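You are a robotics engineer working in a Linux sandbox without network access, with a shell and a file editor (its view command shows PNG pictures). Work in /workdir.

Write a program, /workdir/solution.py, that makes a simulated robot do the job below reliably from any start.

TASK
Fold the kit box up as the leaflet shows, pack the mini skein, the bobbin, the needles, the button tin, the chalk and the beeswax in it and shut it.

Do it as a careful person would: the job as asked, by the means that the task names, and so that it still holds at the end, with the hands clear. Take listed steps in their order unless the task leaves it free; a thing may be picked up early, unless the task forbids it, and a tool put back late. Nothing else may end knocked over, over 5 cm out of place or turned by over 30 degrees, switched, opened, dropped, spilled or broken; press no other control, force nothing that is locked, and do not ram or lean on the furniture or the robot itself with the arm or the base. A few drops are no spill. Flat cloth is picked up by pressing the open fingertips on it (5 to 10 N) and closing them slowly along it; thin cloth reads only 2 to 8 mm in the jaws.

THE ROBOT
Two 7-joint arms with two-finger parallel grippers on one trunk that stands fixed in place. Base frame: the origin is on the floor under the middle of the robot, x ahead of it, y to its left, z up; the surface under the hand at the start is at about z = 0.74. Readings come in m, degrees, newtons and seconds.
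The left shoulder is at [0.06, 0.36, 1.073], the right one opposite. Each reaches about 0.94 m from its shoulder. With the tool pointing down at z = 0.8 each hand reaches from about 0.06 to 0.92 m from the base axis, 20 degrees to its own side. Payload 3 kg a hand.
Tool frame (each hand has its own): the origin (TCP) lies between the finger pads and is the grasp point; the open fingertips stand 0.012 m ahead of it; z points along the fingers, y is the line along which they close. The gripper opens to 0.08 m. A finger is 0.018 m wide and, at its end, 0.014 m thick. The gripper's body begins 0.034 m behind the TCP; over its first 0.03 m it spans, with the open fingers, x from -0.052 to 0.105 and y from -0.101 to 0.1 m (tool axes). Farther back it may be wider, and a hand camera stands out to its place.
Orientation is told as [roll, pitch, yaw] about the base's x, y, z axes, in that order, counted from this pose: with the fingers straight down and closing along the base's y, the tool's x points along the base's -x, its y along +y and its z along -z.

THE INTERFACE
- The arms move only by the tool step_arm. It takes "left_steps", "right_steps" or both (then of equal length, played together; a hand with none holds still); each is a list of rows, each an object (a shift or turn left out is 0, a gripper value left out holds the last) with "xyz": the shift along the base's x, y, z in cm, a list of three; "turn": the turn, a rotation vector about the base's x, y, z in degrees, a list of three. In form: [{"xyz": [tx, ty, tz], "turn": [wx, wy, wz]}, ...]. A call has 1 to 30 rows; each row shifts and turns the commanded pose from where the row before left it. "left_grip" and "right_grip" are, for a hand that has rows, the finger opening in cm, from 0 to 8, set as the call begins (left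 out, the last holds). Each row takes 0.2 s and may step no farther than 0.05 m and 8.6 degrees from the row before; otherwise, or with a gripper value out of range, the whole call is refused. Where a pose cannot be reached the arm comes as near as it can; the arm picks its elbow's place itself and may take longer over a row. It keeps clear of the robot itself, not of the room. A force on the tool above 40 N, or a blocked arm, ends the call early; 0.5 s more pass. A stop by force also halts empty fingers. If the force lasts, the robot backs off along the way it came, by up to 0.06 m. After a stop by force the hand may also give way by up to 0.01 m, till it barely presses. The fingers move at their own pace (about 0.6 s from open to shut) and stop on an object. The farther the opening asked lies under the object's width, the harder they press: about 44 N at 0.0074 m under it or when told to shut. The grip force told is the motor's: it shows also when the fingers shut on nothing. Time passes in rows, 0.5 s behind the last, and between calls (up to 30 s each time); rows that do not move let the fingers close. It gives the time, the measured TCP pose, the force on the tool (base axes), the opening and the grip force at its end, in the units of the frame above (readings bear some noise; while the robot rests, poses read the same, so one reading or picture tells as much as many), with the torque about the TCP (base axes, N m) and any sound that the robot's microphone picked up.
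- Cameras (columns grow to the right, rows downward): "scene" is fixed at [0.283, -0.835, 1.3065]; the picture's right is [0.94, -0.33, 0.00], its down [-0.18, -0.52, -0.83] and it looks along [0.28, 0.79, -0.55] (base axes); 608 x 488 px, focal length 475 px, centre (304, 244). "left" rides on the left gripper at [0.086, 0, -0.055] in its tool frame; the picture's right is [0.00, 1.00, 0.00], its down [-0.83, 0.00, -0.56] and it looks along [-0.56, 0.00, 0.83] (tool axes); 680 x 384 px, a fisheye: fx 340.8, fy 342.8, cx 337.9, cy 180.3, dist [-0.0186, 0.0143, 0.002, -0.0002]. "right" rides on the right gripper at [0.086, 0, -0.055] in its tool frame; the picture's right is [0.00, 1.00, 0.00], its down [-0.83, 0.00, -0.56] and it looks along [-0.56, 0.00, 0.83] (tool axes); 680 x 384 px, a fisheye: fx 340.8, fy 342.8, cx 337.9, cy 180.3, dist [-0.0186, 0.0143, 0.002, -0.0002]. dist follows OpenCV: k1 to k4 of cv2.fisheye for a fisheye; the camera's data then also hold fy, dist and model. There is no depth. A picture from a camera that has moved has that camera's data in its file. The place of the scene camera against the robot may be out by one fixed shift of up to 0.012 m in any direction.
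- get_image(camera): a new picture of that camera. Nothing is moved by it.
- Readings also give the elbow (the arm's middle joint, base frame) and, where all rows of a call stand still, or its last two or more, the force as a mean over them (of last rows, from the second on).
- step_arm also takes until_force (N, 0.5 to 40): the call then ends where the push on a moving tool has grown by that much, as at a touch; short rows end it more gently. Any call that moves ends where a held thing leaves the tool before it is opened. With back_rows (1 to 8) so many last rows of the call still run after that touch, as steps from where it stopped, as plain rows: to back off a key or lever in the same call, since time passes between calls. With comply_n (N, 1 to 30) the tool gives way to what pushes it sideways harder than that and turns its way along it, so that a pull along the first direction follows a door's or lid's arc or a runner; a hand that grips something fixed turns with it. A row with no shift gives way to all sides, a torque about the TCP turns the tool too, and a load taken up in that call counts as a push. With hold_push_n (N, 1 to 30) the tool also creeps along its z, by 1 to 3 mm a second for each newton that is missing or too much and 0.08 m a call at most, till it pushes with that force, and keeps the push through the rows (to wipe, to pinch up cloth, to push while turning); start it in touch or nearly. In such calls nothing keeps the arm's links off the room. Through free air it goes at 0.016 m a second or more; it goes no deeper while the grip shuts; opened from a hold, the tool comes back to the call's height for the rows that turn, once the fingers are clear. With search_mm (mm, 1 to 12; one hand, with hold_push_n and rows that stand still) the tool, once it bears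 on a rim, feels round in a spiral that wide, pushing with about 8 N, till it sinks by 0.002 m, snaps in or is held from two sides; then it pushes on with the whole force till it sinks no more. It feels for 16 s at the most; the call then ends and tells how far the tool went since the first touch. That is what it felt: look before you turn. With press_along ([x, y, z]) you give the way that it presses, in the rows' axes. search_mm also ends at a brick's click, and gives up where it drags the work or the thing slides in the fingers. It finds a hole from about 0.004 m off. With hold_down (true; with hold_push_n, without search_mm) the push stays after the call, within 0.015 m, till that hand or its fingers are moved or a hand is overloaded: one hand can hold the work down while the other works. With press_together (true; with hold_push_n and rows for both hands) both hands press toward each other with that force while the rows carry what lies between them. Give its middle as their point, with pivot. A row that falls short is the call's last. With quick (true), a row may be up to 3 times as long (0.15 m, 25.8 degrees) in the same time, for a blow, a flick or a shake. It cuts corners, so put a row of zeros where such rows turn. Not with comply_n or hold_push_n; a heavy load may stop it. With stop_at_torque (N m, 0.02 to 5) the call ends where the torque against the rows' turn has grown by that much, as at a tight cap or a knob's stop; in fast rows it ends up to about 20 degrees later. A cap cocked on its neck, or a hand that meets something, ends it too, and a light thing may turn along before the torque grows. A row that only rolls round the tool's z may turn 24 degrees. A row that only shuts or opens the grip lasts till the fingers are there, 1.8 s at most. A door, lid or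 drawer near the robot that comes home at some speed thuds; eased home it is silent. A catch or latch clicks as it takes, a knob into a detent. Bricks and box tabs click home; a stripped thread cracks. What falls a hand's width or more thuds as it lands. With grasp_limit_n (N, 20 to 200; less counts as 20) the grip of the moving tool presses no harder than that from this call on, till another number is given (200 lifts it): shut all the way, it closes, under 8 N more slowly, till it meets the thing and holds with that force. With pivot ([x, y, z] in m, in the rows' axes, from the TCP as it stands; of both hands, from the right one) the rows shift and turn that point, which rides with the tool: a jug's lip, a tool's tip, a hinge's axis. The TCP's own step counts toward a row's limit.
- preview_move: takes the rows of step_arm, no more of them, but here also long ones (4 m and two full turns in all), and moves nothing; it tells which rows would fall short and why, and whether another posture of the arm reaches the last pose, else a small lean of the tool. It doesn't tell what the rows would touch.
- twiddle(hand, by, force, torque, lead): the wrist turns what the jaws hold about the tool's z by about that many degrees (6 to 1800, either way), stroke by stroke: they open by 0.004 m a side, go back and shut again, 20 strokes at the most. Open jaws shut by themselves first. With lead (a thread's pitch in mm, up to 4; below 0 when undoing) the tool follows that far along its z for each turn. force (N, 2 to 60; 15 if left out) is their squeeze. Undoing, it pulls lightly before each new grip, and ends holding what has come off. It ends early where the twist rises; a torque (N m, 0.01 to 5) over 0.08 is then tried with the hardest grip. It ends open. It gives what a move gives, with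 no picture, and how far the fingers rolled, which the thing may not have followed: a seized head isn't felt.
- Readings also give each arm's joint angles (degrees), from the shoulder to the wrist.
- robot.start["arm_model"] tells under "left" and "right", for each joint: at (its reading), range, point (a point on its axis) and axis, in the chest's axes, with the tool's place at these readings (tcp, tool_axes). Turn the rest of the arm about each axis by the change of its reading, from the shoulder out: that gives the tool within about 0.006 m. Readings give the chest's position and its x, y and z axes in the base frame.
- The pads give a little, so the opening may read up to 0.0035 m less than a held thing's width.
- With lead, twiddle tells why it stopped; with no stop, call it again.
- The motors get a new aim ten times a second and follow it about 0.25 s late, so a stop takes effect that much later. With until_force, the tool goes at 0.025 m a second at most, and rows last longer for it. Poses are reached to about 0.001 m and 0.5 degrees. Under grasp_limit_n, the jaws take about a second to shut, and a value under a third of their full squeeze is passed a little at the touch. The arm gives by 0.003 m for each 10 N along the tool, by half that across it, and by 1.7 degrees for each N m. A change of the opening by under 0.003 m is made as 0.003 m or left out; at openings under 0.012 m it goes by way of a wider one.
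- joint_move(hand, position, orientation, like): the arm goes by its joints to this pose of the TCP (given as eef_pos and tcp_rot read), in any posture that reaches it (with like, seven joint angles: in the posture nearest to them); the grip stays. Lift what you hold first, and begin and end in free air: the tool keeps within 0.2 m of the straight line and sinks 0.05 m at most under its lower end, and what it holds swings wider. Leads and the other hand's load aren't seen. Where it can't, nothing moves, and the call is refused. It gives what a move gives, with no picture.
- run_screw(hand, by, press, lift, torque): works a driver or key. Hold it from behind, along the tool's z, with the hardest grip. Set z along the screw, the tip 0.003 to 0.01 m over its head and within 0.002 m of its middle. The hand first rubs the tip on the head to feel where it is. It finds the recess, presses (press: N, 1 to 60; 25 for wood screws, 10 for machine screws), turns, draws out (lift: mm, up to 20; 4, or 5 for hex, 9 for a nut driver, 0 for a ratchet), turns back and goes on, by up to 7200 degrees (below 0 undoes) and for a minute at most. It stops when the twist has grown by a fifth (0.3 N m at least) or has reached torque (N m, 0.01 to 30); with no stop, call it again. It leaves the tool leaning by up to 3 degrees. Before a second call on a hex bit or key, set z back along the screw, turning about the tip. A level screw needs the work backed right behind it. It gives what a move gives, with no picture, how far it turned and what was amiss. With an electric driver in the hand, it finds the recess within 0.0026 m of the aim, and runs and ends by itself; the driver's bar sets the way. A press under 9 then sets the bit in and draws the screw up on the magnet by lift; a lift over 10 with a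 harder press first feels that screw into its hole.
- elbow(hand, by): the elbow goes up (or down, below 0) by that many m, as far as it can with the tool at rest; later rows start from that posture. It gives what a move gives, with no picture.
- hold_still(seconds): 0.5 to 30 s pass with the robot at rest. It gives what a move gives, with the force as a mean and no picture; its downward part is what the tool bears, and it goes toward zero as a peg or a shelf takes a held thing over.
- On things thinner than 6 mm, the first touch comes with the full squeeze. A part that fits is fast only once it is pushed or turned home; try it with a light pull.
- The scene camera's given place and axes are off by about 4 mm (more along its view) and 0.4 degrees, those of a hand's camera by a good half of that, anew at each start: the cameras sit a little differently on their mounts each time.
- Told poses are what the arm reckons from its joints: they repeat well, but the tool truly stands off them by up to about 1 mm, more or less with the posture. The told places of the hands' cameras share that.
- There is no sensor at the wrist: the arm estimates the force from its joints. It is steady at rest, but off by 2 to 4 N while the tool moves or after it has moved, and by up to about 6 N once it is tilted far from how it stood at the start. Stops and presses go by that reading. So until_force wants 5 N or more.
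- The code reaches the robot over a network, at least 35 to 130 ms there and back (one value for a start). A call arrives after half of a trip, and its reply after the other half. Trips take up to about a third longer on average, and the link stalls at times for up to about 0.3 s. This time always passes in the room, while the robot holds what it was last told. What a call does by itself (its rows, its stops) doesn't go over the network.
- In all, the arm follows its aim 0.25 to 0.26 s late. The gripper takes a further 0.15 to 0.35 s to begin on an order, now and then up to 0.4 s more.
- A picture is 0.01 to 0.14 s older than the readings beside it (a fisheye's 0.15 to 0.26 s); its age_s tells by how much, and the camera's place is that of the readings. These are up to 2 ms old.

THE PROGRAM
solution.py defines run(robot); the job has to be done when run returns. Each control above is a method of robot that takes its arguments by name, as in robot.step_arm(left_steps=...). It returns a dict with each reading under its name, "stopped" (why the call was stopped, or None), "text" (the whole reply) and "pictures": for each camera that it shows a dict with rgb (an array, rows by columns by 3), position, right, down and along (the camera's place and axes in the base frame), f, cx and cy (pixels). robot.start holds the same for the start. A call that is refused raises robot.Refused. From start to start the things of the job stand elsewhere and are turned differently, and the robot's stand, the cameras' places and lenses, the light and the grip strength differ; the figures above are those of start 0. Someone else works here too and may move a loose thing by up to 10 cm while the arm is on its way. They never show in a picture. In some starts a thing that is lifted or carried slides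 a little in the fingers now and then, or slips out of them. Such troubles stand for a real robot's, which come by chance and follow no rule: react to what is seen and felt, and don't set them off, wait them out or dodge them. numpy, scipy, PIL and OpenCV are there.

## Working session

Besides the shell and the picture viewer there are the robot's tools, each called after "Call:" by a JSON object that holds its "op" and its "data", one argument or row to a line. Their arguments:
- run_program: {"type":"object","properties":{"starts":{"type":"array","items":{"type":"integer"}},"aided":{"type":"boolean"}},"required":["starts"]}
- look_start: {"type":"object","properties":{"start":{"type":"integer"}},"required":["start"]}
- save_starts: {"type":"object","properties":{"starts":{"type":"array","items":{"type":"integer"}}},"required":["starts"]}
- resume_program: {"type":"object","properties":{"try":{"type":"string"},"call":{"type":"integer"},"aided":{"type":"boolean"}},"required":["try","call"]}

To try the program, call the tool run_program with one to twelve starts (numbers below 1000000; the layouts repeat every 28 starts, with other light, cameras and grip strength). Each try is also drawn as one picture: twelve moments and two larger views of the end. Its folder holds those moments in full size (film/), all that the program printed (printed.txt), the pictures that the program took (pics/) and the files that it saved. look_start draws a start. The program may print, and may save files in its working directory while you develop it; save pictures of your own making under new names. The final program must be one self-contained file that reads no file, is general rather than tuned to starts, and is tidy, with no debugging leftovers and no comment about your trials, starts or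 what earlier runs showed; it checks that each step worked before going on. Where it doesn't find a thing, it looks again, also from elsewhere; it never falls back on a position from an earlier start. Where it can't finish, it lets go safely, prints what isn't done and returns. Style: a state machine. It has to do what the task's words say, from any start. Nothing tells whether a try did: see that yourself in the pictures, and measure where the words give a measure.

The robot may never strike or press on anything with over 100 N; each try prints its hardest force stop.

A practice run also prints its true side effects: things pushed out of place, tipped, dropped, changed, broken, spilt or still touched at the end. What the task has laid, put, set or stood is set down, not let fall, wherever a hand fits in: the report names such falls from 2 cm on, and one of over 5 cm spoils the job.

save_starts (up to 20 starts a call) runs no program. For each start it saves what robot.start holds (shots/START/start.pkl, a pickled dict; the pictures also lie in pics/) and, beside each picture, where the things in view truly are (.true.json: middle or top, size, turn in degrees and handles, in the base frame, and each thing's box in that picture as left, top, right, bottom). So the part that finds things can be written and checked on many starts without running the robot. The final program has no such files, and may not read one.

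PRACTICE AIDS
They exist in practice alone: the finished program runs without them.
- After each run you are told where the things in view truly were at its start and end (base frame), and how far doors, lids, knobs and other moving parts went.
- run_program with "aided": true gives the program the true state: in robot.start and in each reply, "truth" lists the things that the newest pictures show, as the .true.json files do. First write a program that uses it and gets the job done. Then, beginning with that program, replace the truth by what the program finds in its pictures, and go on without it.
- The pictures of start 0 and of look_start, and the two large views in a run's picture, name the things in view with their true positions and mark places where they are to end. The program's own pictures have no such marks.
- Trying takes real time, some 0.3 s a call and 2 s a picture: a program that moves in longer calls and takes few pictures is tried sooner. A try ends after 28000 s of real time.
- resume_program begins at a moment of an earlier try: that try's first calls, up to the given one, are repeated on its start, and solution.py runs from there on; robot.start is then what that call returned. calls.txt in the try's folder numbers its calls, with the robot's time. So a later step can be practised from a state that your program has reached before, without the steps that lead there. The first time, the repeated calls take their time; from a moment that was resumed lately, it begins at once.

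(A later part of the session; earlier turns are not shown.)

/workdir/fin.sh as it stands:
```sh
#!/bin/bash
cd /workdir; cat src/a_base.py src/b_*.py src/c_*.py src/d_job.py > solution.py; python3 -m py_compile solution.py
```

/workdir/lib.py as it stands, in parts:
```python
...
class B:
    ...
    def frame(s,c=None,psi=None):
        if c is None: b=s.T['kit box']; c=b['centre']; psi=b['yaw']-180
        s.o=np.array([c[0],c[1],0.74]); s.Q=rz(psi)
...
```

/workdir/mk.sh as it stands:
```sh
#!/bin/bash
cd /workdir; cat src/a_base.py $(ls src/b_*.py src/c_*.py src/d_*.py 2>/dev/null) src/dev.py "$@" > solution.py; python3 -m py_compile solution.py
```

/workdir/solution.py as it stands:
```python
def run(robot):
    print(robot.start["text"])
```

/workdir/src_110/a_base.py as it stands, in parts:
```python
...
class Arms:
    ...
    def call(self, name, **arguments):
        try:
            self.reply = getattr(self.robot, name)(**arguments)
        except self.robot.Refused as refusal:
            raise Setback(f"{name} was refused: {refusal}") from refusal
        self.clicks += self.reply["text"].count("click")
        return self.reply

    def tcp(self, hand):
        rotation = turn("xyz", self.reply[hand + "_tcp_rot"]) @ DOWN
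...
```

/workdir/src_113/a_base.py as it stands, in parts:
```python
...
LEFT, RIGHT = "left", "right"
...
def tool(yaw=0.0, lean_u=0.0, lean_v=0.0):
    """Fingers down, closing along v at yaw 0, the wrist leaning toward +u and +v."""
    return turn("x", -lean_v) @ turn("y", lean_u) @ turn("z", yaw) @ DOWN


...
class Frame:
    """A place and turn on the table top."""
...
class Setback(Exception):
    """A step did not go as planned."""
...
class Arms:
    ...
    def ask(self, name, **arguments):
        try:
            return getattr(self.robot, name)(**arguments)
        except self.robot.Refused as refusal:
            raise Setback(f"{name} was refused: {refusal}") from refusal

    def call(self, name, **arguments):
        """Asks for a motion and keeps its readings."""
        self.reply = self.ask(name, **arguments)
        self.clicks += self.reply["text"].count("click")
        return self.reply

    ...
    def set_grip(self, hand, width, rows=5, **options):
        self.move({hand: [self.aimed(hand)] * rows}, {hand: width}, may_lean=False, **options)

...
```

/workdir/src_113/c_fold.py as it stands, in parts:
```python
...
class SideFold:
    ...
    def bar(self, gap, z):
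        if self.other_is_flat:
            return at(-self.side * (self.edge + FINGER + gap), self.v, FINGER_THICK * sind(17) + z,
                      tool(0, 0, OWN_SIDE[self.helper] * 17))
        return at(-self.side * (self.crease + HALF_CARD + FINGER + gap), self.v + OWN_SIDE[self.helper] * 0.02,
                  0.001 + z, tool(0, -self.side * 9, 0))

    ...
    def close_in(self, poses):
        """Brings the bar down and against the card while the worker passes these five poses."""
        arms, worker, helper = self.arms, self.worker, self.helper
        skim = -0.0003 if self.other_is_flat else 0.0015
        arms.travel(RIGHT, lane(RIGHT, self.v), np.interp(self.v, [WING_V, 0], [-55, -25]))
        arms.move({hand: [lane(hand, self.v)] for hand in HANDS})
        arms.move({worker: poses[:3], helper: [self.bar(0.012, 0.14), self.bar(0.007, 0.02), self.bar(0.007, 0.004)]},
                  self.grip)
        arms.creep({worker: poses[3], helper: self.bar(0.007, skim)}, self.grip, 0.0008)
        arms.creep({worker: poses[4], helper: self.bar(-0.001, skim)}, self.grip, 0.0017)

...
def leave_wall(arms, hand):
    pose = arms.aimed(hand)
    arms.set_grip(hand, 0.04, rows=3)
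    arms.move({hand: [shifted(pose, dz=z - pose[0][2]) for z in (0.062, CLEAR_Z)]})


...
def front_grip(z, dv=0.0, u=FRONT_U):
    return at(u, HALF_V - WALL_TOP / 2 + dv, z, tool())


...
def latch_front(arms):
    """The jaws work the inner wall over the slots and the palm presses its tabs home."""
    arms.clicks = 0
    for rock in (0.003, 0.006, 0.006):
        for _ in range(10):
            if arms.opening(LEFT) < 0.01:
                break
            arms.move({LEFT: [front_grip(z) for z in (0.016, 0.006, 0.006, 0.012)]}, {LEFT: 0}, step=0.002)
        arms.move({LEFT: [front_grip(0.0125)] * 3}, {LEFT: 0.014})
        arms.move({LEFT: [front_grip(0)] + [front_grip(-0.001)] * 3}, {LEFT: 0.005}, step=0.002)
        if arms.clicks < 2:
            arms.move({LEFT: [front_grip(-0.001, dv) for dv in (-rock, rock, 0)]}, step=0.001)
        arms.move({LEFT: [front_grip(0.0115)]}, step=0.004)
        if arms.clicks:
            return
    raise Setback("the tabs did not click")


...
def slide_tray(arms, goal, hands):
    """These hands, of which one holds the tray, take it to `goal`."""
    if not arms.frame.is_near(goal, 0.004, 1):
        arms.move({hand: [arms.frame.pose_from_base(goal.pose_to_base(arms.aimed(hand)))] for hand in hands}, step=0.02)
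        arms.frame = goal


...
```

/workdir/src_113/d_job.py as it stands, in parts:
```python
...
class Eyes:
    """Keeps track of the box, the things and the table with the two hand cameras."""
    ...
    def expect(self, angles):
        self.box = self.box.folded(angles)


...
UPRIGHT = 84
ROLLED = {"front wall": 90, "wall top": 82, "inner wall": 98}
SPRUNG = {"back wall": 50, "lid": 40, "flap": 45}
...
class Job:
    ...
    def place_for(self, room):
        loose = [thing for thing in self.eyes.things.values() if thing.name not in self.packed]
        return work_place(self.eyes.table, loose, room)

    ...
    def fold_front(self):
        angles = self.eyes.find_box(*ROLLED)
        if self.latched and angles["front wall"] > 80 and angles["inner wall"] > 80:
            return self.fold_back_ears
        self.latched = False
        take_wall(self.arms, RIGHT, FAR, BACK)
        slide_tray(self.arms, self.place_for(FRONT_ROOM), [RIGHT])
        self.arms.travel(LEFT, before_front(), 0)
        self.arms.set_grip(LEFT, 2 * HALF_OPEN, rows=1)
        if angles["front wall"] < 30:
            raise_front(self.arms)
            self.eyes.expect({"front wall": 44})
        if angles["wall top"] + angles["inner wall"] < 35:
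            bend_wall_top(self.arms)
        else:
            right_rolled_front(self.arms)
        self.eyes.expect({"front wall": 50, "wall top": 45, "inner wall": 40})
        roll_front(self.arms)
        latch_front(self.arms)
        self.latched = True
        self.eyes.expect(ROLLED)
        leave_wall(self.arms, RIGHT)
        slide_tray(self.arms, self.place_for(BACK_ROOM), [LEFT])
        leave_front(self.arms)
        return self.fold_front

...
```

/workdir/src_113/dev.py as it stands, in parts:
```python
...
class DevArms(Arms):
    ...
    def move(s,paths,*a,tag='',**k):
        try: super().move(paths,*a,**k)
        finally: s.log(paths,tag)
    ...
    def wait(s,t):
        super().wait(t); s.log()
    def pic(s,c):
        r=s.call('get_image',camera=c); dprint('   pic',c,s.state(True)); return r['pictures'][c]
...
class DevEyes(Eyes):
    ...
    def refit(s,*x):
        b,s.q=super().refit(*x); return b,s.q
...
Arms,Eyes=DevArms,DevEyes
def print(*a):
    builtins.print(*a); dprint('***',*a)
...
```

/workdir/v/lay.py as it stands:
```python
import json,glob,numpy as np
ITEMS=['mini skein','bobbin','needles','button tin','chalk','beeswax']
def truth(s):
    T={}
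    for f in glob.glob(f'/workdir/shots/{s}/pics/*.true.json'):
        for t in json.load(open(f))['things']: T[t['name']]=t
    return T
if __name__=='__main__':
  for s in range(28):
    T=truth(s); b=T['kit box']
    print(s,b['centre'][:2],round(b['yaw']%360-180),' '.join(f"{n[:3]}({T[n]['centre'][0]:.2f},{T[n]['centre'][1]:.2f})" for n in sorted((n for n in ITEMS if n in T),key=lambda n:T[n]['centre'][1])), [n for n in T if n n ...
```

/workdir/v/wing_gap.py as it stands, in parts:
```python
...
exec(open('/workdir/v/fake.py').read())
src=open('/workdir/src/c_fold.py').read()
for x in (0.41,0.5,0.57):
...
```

```bash
cd /workdir; for s in 174 177 179 178; do echo "## $s"; awk 'NR>=20 && NR<=100 {printf "%s:%.1f%s ", $1, $2-p, substr($4,1,1); p=$2} NR<20{p=$2}' runs/113_start$s/calls.txt; echo; done
```

```text
## 174
20:1.5j 21:1.8s 22:0.0g 23:0.1g 24:2.3s 25:2.2s 26:3.0s 27:1.6s 28:1.4j 29:1.5j 30:1.7s 31:0.1g 32:0.1g 33:1.1s 34:0.0g 35:0.1g 36:3.1j 37:1.7s 38:2.8s 39:1.8s 40:1.5s 41:2.2s 42:1.2s 43:4.8s 44:4.0s 45:2.1s 46:3.2s 47:3.4s 48:2.9s 49:3.0s 50:3.0s 51:2.9s 52:2.4s 53:1.4s 54:2.2s 55:2.0j 56:2.8j 57:1.6s 58:0.1g 59:0.0g 60:3.1j 61:1.7s 62:2.8s 63:1.6s 64:1.5s 65:2.2s 66:4.3s 67:2.2s 68:2.0s 69:1.9j 70:2.8j 71:1.0s 72:1.0s 73:0.2g 74:0.1g 75:3.1j 76:1.7s 77:2.8s 78:1.4s 79:1.6s 80:2.1s 81:3.2s 82:3.4s 83:3.3s 84:3.0s 85:3.0s 86:3.0s 87:2.3s 88:1.5s 89:2.2s 90:2.0j 91:2.8j 92:0.9s 93:0.1g 94:0.1g 95:1.2s 96:0.1g 97:0.0g 98:2.1j 99:1.4s 100:1.9j 
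## 177
20:1.6j 21:1.7j 22:1.9s 23:0.1g 24:0.1g 25:2.6s 26:2.2s 27:3.0s 28:1.7s 29:1.4j 30:1.6j 31:1.7s 32:0.1g 33:0.1g 34:2.4s 35:2.3s 36:2.6s 37:1.7s 38:1.4j 39:1.6j 40:2.0s 41:0.2g 42:0.2g 43:1.1s 44:0.1g 45:0.2g 46:3.1j 47:1.8s 48:2.8s 49:1.9s 50:1.6s 51:2.3s 52:1.2s 53:4.8s 54:4.1s 55:2.2s 56:3.3s 57:3.4s 58:3.0s 59:3.3s 60:3.2s 61:3.1s 62:2.4s 63:1.5s 64:2.4s 65:2.1j 66:2.9j 67:1.6s 68:0.1g 69:0.2g 70:3.1j 71:1.8s 72:2.9s 73:1.6s 74:1.7s 75:2.2s 76:4.9s 77:2.2s 78:1.9s 79:2.0j 80:2.8j 81:1.0s 82:1.1s 83:0.1g 84:0.2g 85:3.1j 86:2.0s 87:3.0s 88:1.4s 89:1.7s 90:2.2s 91:3.3s 92:3.4s 93:3.4s 94:3.1s 95:3.0s 96:3.1s 97:2.4s 98:1.6s 99:2.2s 100:2.1j 
## 179
20:1.7s 21:1.3j 22:1.4j 23:1.5s 24:0.1g 25:0.1g 26:1.2j 27:0.9s 28:0.1g 29:0.0g 30:2.3s 31:2.2s 32:4.5s 33:1.6s 34:1.3j 35:1.4j 36:1.5s 37:0.0g 38:0.1g 39:2.3s 40:2.2s 41:3.1s 42:1.6s 43:1.3j 44:1.4j 45:1.7s 46:0.0g 47:0.1g 48:2.3s 49:2.1s 50:2.6s 51:1.6s 52:1.3j 53:1.5j 54:1.7s 55:0.1g 56:0.1g 57:1.1s 58:0.0g 59:0.1g 60:3.0j 61:1.7s 62:2.8s 63:1.7s 64:1.6s 65:2.1s 66:4.8s 67:3.9s 68:2.2s 69:3.1s 70:3.4s 71:2.9s 72:2.9s 73:3.0s 74:2.9s 75:2.4s 76:1.3s 77:2.3s 78:2.2j 79:2.7j 80:1.7s 81:0.1g 82:0.1g 83:2.9j 84:1.8s 85:2.7s 86:1.6s 87:1.5s 88:2.2s 89:4.7s 90:2.2s 91:1.7s 92:2.0j 93:2.8j 94:1.0s 95:0.9s 96:0.1g 97:0.0g 98:3.0j 99:1.8s 100:2.7s 
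## 178
20:1.8s 21:0.1g 22:0.1g 23:2.3s 24:2.2s 25:2.4s 26:1.6s 27:1.4j 28:1.7j 29:1.8s 30:0.1g 31:0.1g 32:1.2s 33:0.1g 34:0.1g 35:3.0j 36:2.0s 37:2.8s 38:1.8s 39:1.6s 40:2.2s 41:4.8s 42:4.1s 43:2.2s 44:3.2s 45:3.4s 46:3.0s 47:3.0s 48:3.0s 49:3.0s 50:2.4s 51:1.4s 52:2.2s 53:2.1j 54:2.8j 55:1.6s 56:0.1g 57:0.2g 58:3.0j 59:1.9s 60:2.8s 61:1.6s 62:1.6s 63:2.2s 64:1.2s 65:4.9s 66:4.0s 67:2.2s 68:3.2s 69:3.4s 70:3.2s 71:3.0s 72:3.0s 73:3.0s 74:2.4s 75:1.4s 76:3.0s 77:2.1j 78:2.7j 79:1.7s 80:0.1g 81:0.2g 82:1.3s 83:0.1g 84:0.1g 85:2.0j 86:1.5s 87:2.5j 88:1.0s 89:1.6s 90:1.8s 91:1.2s 92:4.0s 93:3.6h 94:3.2s 95:1.0s 96:1.8s 97:1.3s 98:1.8j 99:0.8s 100:2.1j 
```

```bash
cd /workdir
cat > e.py <<'E'
def run(robot):
    a=Arms(robot); a.frame=Frame(0.5008,-0.1003,0)
    a.pic('left')
    a.move({LEFT:[front_grip(0.0125)]*3},{LEFT:0.016},tag='open')
    a.move({LEFT:[front_grip(0.02)]*3},tag='up')
    a.move({LEFT:[front_grip(0.001)]+[front_grip(0.0)]*5},step=0.002,tag='press')
    a.move({LEFT:[front_grip(0.02)]*3},step=0.004,tag='up')
    a.move({LEFT:[front_grip(0.001)]+[front_grip(0.0)]*3},step=0.002,tag='press')
    a.move({LEFT:[front_grip(0.0,-0.003)]*2},step=0.001,tag='in')
    a.move({LEFT:[front_grip(0.02,-0.003)]*3},step=0.004,tag='up')
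    a.move({LEFT:[front_grip(0.001)]+[front_grip(0.0)]*3},step=0.002,tag='press')
    a.move({LEFT:[front_grip(0.0,0.003)]*2},step=0.001,tag='out')
    a.move({LEFT:[front_grip(0.02,0.003)]*3},step=0.004,tag='up')
    for k in range(2):
        a.move({LEFT:[front_grip(0.0125)]*3},{LEFT:0.014},tag='open')
        a.move({LEFT:[front_grip(0)]+[front_grip(-0.001)]*3},{LEFT:0.005},step=0.002,tag='press')
        a.move({LEFT:[front_grip(-0.001,-0.006)]},step=0.001,tag='rock-')
        a.move({LEFT:[front_grip(-0.001,0.006)]},step=0.001,tag='rock+')
        a.move({LEFT:[front_grip(-0.001,0)]},step=0.001,tag='rock0')
        a.move({LEFT:[front_grip(0.0115)]},step=0.004,tag='up')
        a.move({LEFT:[front_grip(0.02)]*4},{LEFT:0.02},tag='free')
    a.wait(5)
E
./mk.sh e.py
```

```text
(no output)
```

Call:
{"op": "resume_program", "data": {
  "try": "113_start180",
  "call": 130,
  "aided": true
}}

```text
start 180: the program ran to its end; ended at 306 s after 26 calls; force stops 1, the hardest at 40 N; side effects: kit left side is still touched; picture: runs/115_start180/film.png
truly, at the start (base frame, m): kit box middle [0.486, -0.038, 0.741], turned 178.0 degrees; mini skein middle [0.305, 0.254, 0.75], turned -19.0 degrees; kit box inside top [0.486, -0.04, 0.743], turned 178.0 degrees; bobbin middle [0.593, 0.265, 0.75], turned 10.0 degrees; needles middle [0.473, 0.249, 0.748], turned -179.0 degrees; button tin middle [0.401, 0.323, 0.749], turned -37.0 degrees; chalk middle [0.465, 0.413, 0.748], turned -27.0 degrees; beeswax middle [0.627, 0.35, 0.748], turned -91.0 degrees; kit box leaflet middle [0.797, -0.09, 0.873], turned -88.0 degrees; kit box left side middle [0.614, -0.042, 0.741], turned to 0.0 degrees (shut 90.0, open 0.0); kit box left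 front ear middle [0.618, 0.09, 0.741], turned to -0.0 degrees (shut 90.0, open 0.0); kit box left back ear middle [0.609, -0.175, 0.741], turned to 0.0 degrees (shut 90.0, open 0.0); kit box front wall middle [0.49, 0.095, 0.741], turned to -0.0 degrees (shut 90.0, open 0.0); kit box back wall middle [0.481, -0.171, 0.741], turned to -0.0 degrees (shut 90.0, open 0.0); kit box wall top middle [0.491, 0.125, 0.741], turned to -0.0 degrees (shut 90.0, open 0.0); kit box inner wall middle [0.492, 0.155, 0.741], turned to 0.0 degrees (shut 90.0, open 0.0)
truly, at the end (base frame, m): kit box middle [0.5, -0.1, 0.741], turned -180.0 degrees; kit box inside top [0.5, -0.102, 0.743], turned -180.0 degrees; bobbin middle [0.593, 0.265, 0.75], turned 10.0 degrees; beeswax middle [0.627, 0.35, 0.748], turned -91.0 degrees; kit box left front ear middle [0.572, 0.003, 0.768], turned to 89.6 degrees (shut 90.0, open 0.0); kit box inner wall middle [0.5, -0.001, 0.769], turned to 91.2 degrees (shut 90.0, open 0.0); kit box front wall middle [0.5, 0.006, 0.768], turned to 89.5 degrees (shut 90.0, open 0.0); kit box left back ear middle [0.608, -0.232, 0.768], turned to -12.2 degrees (shut 90.0, open 0.0); kit box wall top middle [0.5, 0.003, 0.795], turned to 88.0 degrees (shut 90.0, open 0.0); kit box left side middle [0.601, -0.1, 0.768], turned to 90.1 degrees (shut 90.0, open 0.0); kit box back wall middle [0.5, -0.234, 0.742], turned to 0.0 degrees (shut 90.0, open 0.0); kit box right front ear middle [0.427, 0.003, 0.768], turned to 89.6 degrees (shut 90.0, open 0.0); kit box right side middle [0.398, -0.101, 0.768], turned to 89.2 degrees (shut 90.0, open 0.0); kit box left lid wing middle [0.618, -0.365, 0.742], turned to 0.4 degrees (shut 90.0, open 0.0); kit box leaflet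 middle [0.797, -0.09, 0.873], turned -88.0 degrees; kit box lid middle [0.5, -0.362, 0.741], turned to -0.0 degrees (shut 90.0, open 0.0)
truly, parts that move: kit box left side turns from 90 (shut) to 0 (open) degrees: 0 at the start, 0 to 90.2 on the way, 90.1 at the end; kit box left front ear turns from 90 (shut) to 0 (open) degrees: -0 at the start, -0 to 90.9 on the way, 89.6 at the end; kit box left back ear turns from 90 (shut) to 0 (open) degrees: 0 at the start, -12.2 to 0 on the way, -12.2 at the end; kit box front wall turns from 90 (shut) to 0 (open) degrees: -0 at the start, -0 to 90.6 on the way, 89.5 at the end; kit box back wall turns from 90 (shut) to 0 (open) degrees: -0 at the start, -0.5 to 0.2 on the way, 0 at the end; kit box wall top turns from 90 (shut) to 0 (open) degrees: -0 at the start, -0 to 89.3 on the way, 88 at the end; kit box inner wall turns from 90 (shut) to 0 (open) degrees: 0 at the start, 0 to 100 on the way, 91.2 at the end; kit box right front ear turns from 90 (shut) to 0 (open) degrees: 89.6 at the start, 89.6 to 90.4 on the way, 89.6 at the end
```

```bash
cd /workdir; cat runs/115_start180/log.txt | cut -c1-200
```

```text
   pic left  | -1,0 y0 LFE=90 FW=90 IW=100 LBE=-12 WT=80 LS=90 BW=0 RFE=90 RS=89 LW=0 LID=0
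255s #2 open L 55,103,12 F0,-0,-0 w16.3g0 s-11 | -1,0 y0 IW=98 WT=81
256s #3 up L 55,103,20 F0,-1,-0 w16.3g0 s-11 | -1,0 y0 
260s #4 press L 56,102,10 F-8,3,22 w16.3g0 s-10 | -1,-1 y0 IW=91 WT=89
262s #5 up L 55,104,19 F0,-0,0 w16.3g0 s-10 | -1,0 y0 
265s #6 press L 56,102,10 F-6,1,21 w16.3g0 s-10 | -1,-1 y0 IW=90
266s #7 in L 57,101,10 F-5,8,22 w16.3g0 s-10 | -1,-1 y0 LFE=91 FW=91
268s #8 up L 55,101,19 F-0,1,-0 w16.3g0 s-10 | -1,0 y0 LFE=90 FW=90
271s #9 press L 56,101,10 F-5,-0,20 w16.3g0 s-10 | -1,0 y0 
273s #10 out L 56,102,10 F-3,-4,19 w16.3g0 s-10 | -1,0 y0 FW=89
275s #11 up L 55,106,20 F0,-1,-0 w16.3g0 s-10 | -1,0 y0 FW=90
276s #12 open L 56,104,12 F0,-1,-0 w13.2g0 s-10 | -1,0 y0 IW=91
278s #13 press L 56,103,10 F-7,5,24 w9.4g18 s-10 | -1,-1 y0 IW=92
280s #14 rock- L 57,101,10 F-8,14,26 w9.4g18 s-10 | 0,-3 y0 
283s #15 rock+ L 57,103,10 F1,-6,19 w9.4g18 s-10 | 0,0 y0 
285s #16 rock0 L 57,103,10 F-6,7,24 w9.4g18 s-10 | 0,0 y0 IW=91
286s #17 up L 55,103,10 F0,0,-0 w9.4g18 s-10 | -1,0 y0 
288s #18 free L 55,103,19 F-1,-1,-0 w20.4g0 s-10 | -1,0 y0 WT=88
289s #19 open L 55,103,12 F-1,-0,0 w14.4g0 s-10 | -1,0 y0 
291s #20 press L 56,103,10 F-9,5,24 w9.4g18 s-10 | -1,-1 y0 IW=92 WT=89
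293s #21 rock- L 58,101,9 F-8,14,26 w9.4g18 s-11 | 0,-2 y0 
296s #22 rock+ L 57,104,10 F-1,-7,20 w9.4g18 s-10 | 0,0 y0 
298s #23 rock0 L 57,104,10 F-6,6,24 w9.4g18 s-10 | 0,0 y0 
299s #24 up L 56,103,10 F-1,1,-1 w9.4g18 s-10 | -1,0 y0 
301s #25 free L 55,103,19 F-0,1,0 w20.4g0 s-10 | -1,0 y0 IW=91 WT=88
306s #26 run L 55,103,19 F0,1,0 w20.4g0 s-10 R 101,-71,25 F-1,1,1 w2.6g39 s-17 | -1,0 y0 
```

```bash
cd /workdir; python3 - <<'E'
import re
def sub(f,a,b):
    s=open(f).read(); assert s.count(a)==1,(f,a,s.count(a)); open(f,'w').write(s.replace(a,b))
sub('src/a_base.py','''        try:
            return getattr(self.robot, name)(**arguments)
        except self.robot.Refused as refusal:
            raise Setback(f"{name} was refused: {refusal}") from refusal
''','''        try:
            reply = getattr(self.robot, name)(**arguments)
        except self.robot.Refused as refusal:
            raise Setback(f"{name} was refused: {refusal}") from refusal
        self.clicks += reply["text"].count("click")
        return reply
''')
sub('src/a_base.py','''        self.clicks += self.reply["text"].count("click")
''','')
sub('src/c_fold.py','''    arms.clicks = 0
    for rock in (0.003, 0.006, 0.006):
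        for _ in range(10):''','''    for rock in (0.003, 0.006, 0.006):
        if arms.clicks:
            return
        for _ in range(10):''')
sub('src/c_fold.py','''        if arms.clicks:
            return
    raise Setback("the tabs did not click")
''','''    if not arms.clicks:
        raise Setback("the tabs did not click")


def seat_front(arms):
    """With the jaws slack, the palm presses the latched inner wall right down; then they grip again."""
    arms.move({LEFT: [front_grip(0.0125)] * 3}, {LEFT: 0.016})
    arms.move({LEFT: [front_grip(z) for z in (0.001, 0, 0, 0, 0.0115)]}, step=0.002)
    arms.set_grip(LEFT, 0.005, rows=3)
''')
sub('src/c_fold.py','''                  0.001 + z, tool(0, -self.side * 9, 0))''','''                  0.003 + z, tool(0, -self.side * 9, 0))''')
sub('src/c_fold.py','''        skim = -0.0003 if self.other_is_flat else 0.0015
''','')
sub('src/c_fold.py','self.bar(0.007, skim)','self.bar(0.007, -0.0003)')
sub('src/c_fold.py','self.bar(-0.001, skim)','self.bar(-0.001, -0.0003)')
sub('src/d_job.py','''        if self.latched and angles["front wall"] > 80 and angles["inner wall"] > 80:
            return self.fold_back_ears
        self.latched = False
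''','''        if angles["front wall"] < 78:
            self.arms.clicks, self.latched = 0, False
        elif self.latched:
            return self.fold_back_ears
''')
sub('src/d_job.py','''        latch_front(self.arms)
        self.latched = True
        self.eyes.expect(ROLLED)
        leave_wall(self.arms, RIGHT)
        slide_tray(self.arms, self.place_for(BACK_ROOM), [LEFT])
''','''        latch_front(self.arms)
        self.eyes.expect(ROLLED)
        seat_front(self.arms)
        leave_wall(self.arms, RIGHT)
        slide_tray(self.arms, self.place_for(BACK_ROOM), [LEFT])
        self.latched = True
''')
sub('src/d_job.py','"wall top": 82, "inner wall": 98}','"wall top": 88, "inner wall": 92}')
E
cat v/vis.py | head -40; ls runs/113_start180/pics | grep right.png | tr '\n' ' '; cat runs/113_start180/pics/134_left.json
```

```text
import sys,json,glob,pickle,time; sys.path.insert(0,'/workdir'); sys.path.insert(0,'/workdir/v')
import geo
exec(''.join(open(f).read() for f in sorted(glob.glob('/workdir/src/[abcd]_*.py'))))
from lay import truth
np.set_printoptions(precision=4,suppress=True,linewidth=200)
def pic(f,mount=np.zeros(6),table=None):
    c=geo.load(f); p=Picture('left' if 'left' in f else 'right',c,mount,table); p.rgb=c['rgb']; p.file=f; return p
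def draw(box,p,k=1):
    im=cv2.resize(p.rgb[:,:,::-1],None,fx=k,fy=k,interpolation=cv2.INTER_CUBIC).copy()
    im=np.clip(im*1.4,0,255).astype(np.uint8)
    px=p.project(box.rims()[0])
    for i,face in enumerate(np.split(np.round(16*((px+0.5)*k-0.5)).astype(np.int32),RIM_ENDS)):
        if i%2: cv2.polylines(im,[face],True,(0,0,255),1,cv2.LINE_AA,4)
    return im
def true_pose(T):
    c=[];w=[]
    b=T['kit box']; yaw=b['yaw']%360-180
    return np.array(b['centre'][:2]),yaw
def fine_pose(T):
    "least squares pose of the flat blank from the true hinge places"
    M={'kit box':(0,0),'kit box front wall':(0,.133),'kit box wall top':(0,.1629),'kit box back wall':(0,-.1328),'kit box lid':(0,-.2605),'kit box lid flap':(0,-.3845),'kit box left side':(.128,0),'kit box right side':(-.128,0),'kit box inner wall':(0,.1925)}
    P=np.array([M[k] for k in M if k in T]); Q=np.array([T[k]['centre'][:2] for k in M if k in T])
    r=least_squares(lambda x:(P@turn('z',x[2])[:2,:2].T+x[:2]-Q).ravel(),[*Q[0],0]); return r.x,np.abs(r.fun).max()
000_right.png 007_right.png 013_right.png 016_right.png 028_right.png 031_right.png 064_right.png 093_right.png 096_right.png 132_right.png 135_right.png 172_right.png 209_right.png 245_right.png 281_right.png 316_right.png {"position": [0.4993, 0.2177, 1.0071], "right": [1.0, 0.0007, 0.0016], "down": [-0.0004, -0.8245, 0.5658], "along": [0.0017, -0.5658, -0.8245], "f": 340.8, "cx": 337.9, "cy": 180.3, "fy": 342.8, "dist": [-0.0186, 0.0143, 0.002, -0.0002], "model": "fisheye", "age_s": 0.239}
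```

```bash
cd /workdir; cat > /tmp/t.py <<'E'
exec(open('/workdir/v/vis.py').read())
base={'near wall':88,'far wall':88,'near front ear':92,'far front ear':92}
for n in (134,171,208,244):
    ps=[pic(f'runs/113_start180/pics/{n:03d}_left.png'),pic(f'runs/113_start180/pics/{n+1:03d}_right.png')]
    for exp in ({"front wall": 50, "wall top": 45, "inner wall": 40},ROLLED):
        b=Box(Frame(0.5,-0.1,0),{**base,**exp})
        b,q=Eyes.refit(None,b,ps,list(ROLLED))
        print(n,round(q,2),round(b.frame.x,4),round(b.frame.y,4),{k:round(b.angles[k]) for k in ROLLED})
E
python3 /tmp/t.py
```

```text
134 0.94 0.5001 -0.0681 {'front wall': 3, 'wall top': -5, 'inner wall': -5}
134 0.88 0.5001 -0.0689 {'front wall': 6, 'wall top': 31, 'inner wall': -1}
171 0.99 0.5004 -0.1008 {'front wall': 84, 'wall top': 43, 'inner wall': 38}
171 0.99 0.5004 -0.1008 {'front wall': 85, 'wall top': 88, 'inner wall': 92}
208 0.99 0.5011 -0.1006 {'front wall': 86, 'wall top': 47, 'inner wall': 42}
208 0.99 0.501 -0.1007 {'front wall': 86, 'wall top': 88, 'inner wall': 92}
244 0.99 0.5009 -0.1009 {'front wall': 85, 'wall top': 46, 'inner wall': 41}
244 0.99 0.501 -0.1009 {'front wall': 86, 'wall top': 88, 'inner wall': 92}
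```

```bash
cd /workdir; sed -i 's/if angles\["front wall"\] < 78:/if angles["front wall"] < 70:/' src/d_job.py; printf 'MAXSET=8\n' > e.py; ./mk.sh e.py; python3 v/fake.py 12 20 | uniq; cat lg.sh
```

```text
--- 12
  lean [  1. -11.] w 0.034743345841214315 z 0.009
The box is folded, packed and shut.
=== layout 12 t=679
--- 20
  lean [-5. -3.] w 0.034743345841214315 z 0.0065
The box is folded, packed and shut.
=== layout 20 t=684
#!/bin/bash
# short digest of a run's log
f=$(ls -d /workdir/runs/$1*)/log.txt
grep -E '\*\*\*|STOP|\[h' $f | cut -c1-170
grep -E '^===' $f | awk '{print $2}' | uniq -c | awk '{printf "%s:%s ",$2,$1}'; echo
echo "minq $(grep -o 'q=[0-9.]*' $f | grep -v 'q=0.00' | sort | head -3 | tr '\n' ' ') maxF $(grep -oE ' F-?[0-9]+,-?[0-9]+,-?[0-9]+' $f | tr -d F | awk -F, '{print int(sqrt($1*$1+$2*$2+$3*$3))}' | sort -n | tail -3 | tr '\n' ' ') latch calls $(grep -c latch_fron $f)"
```

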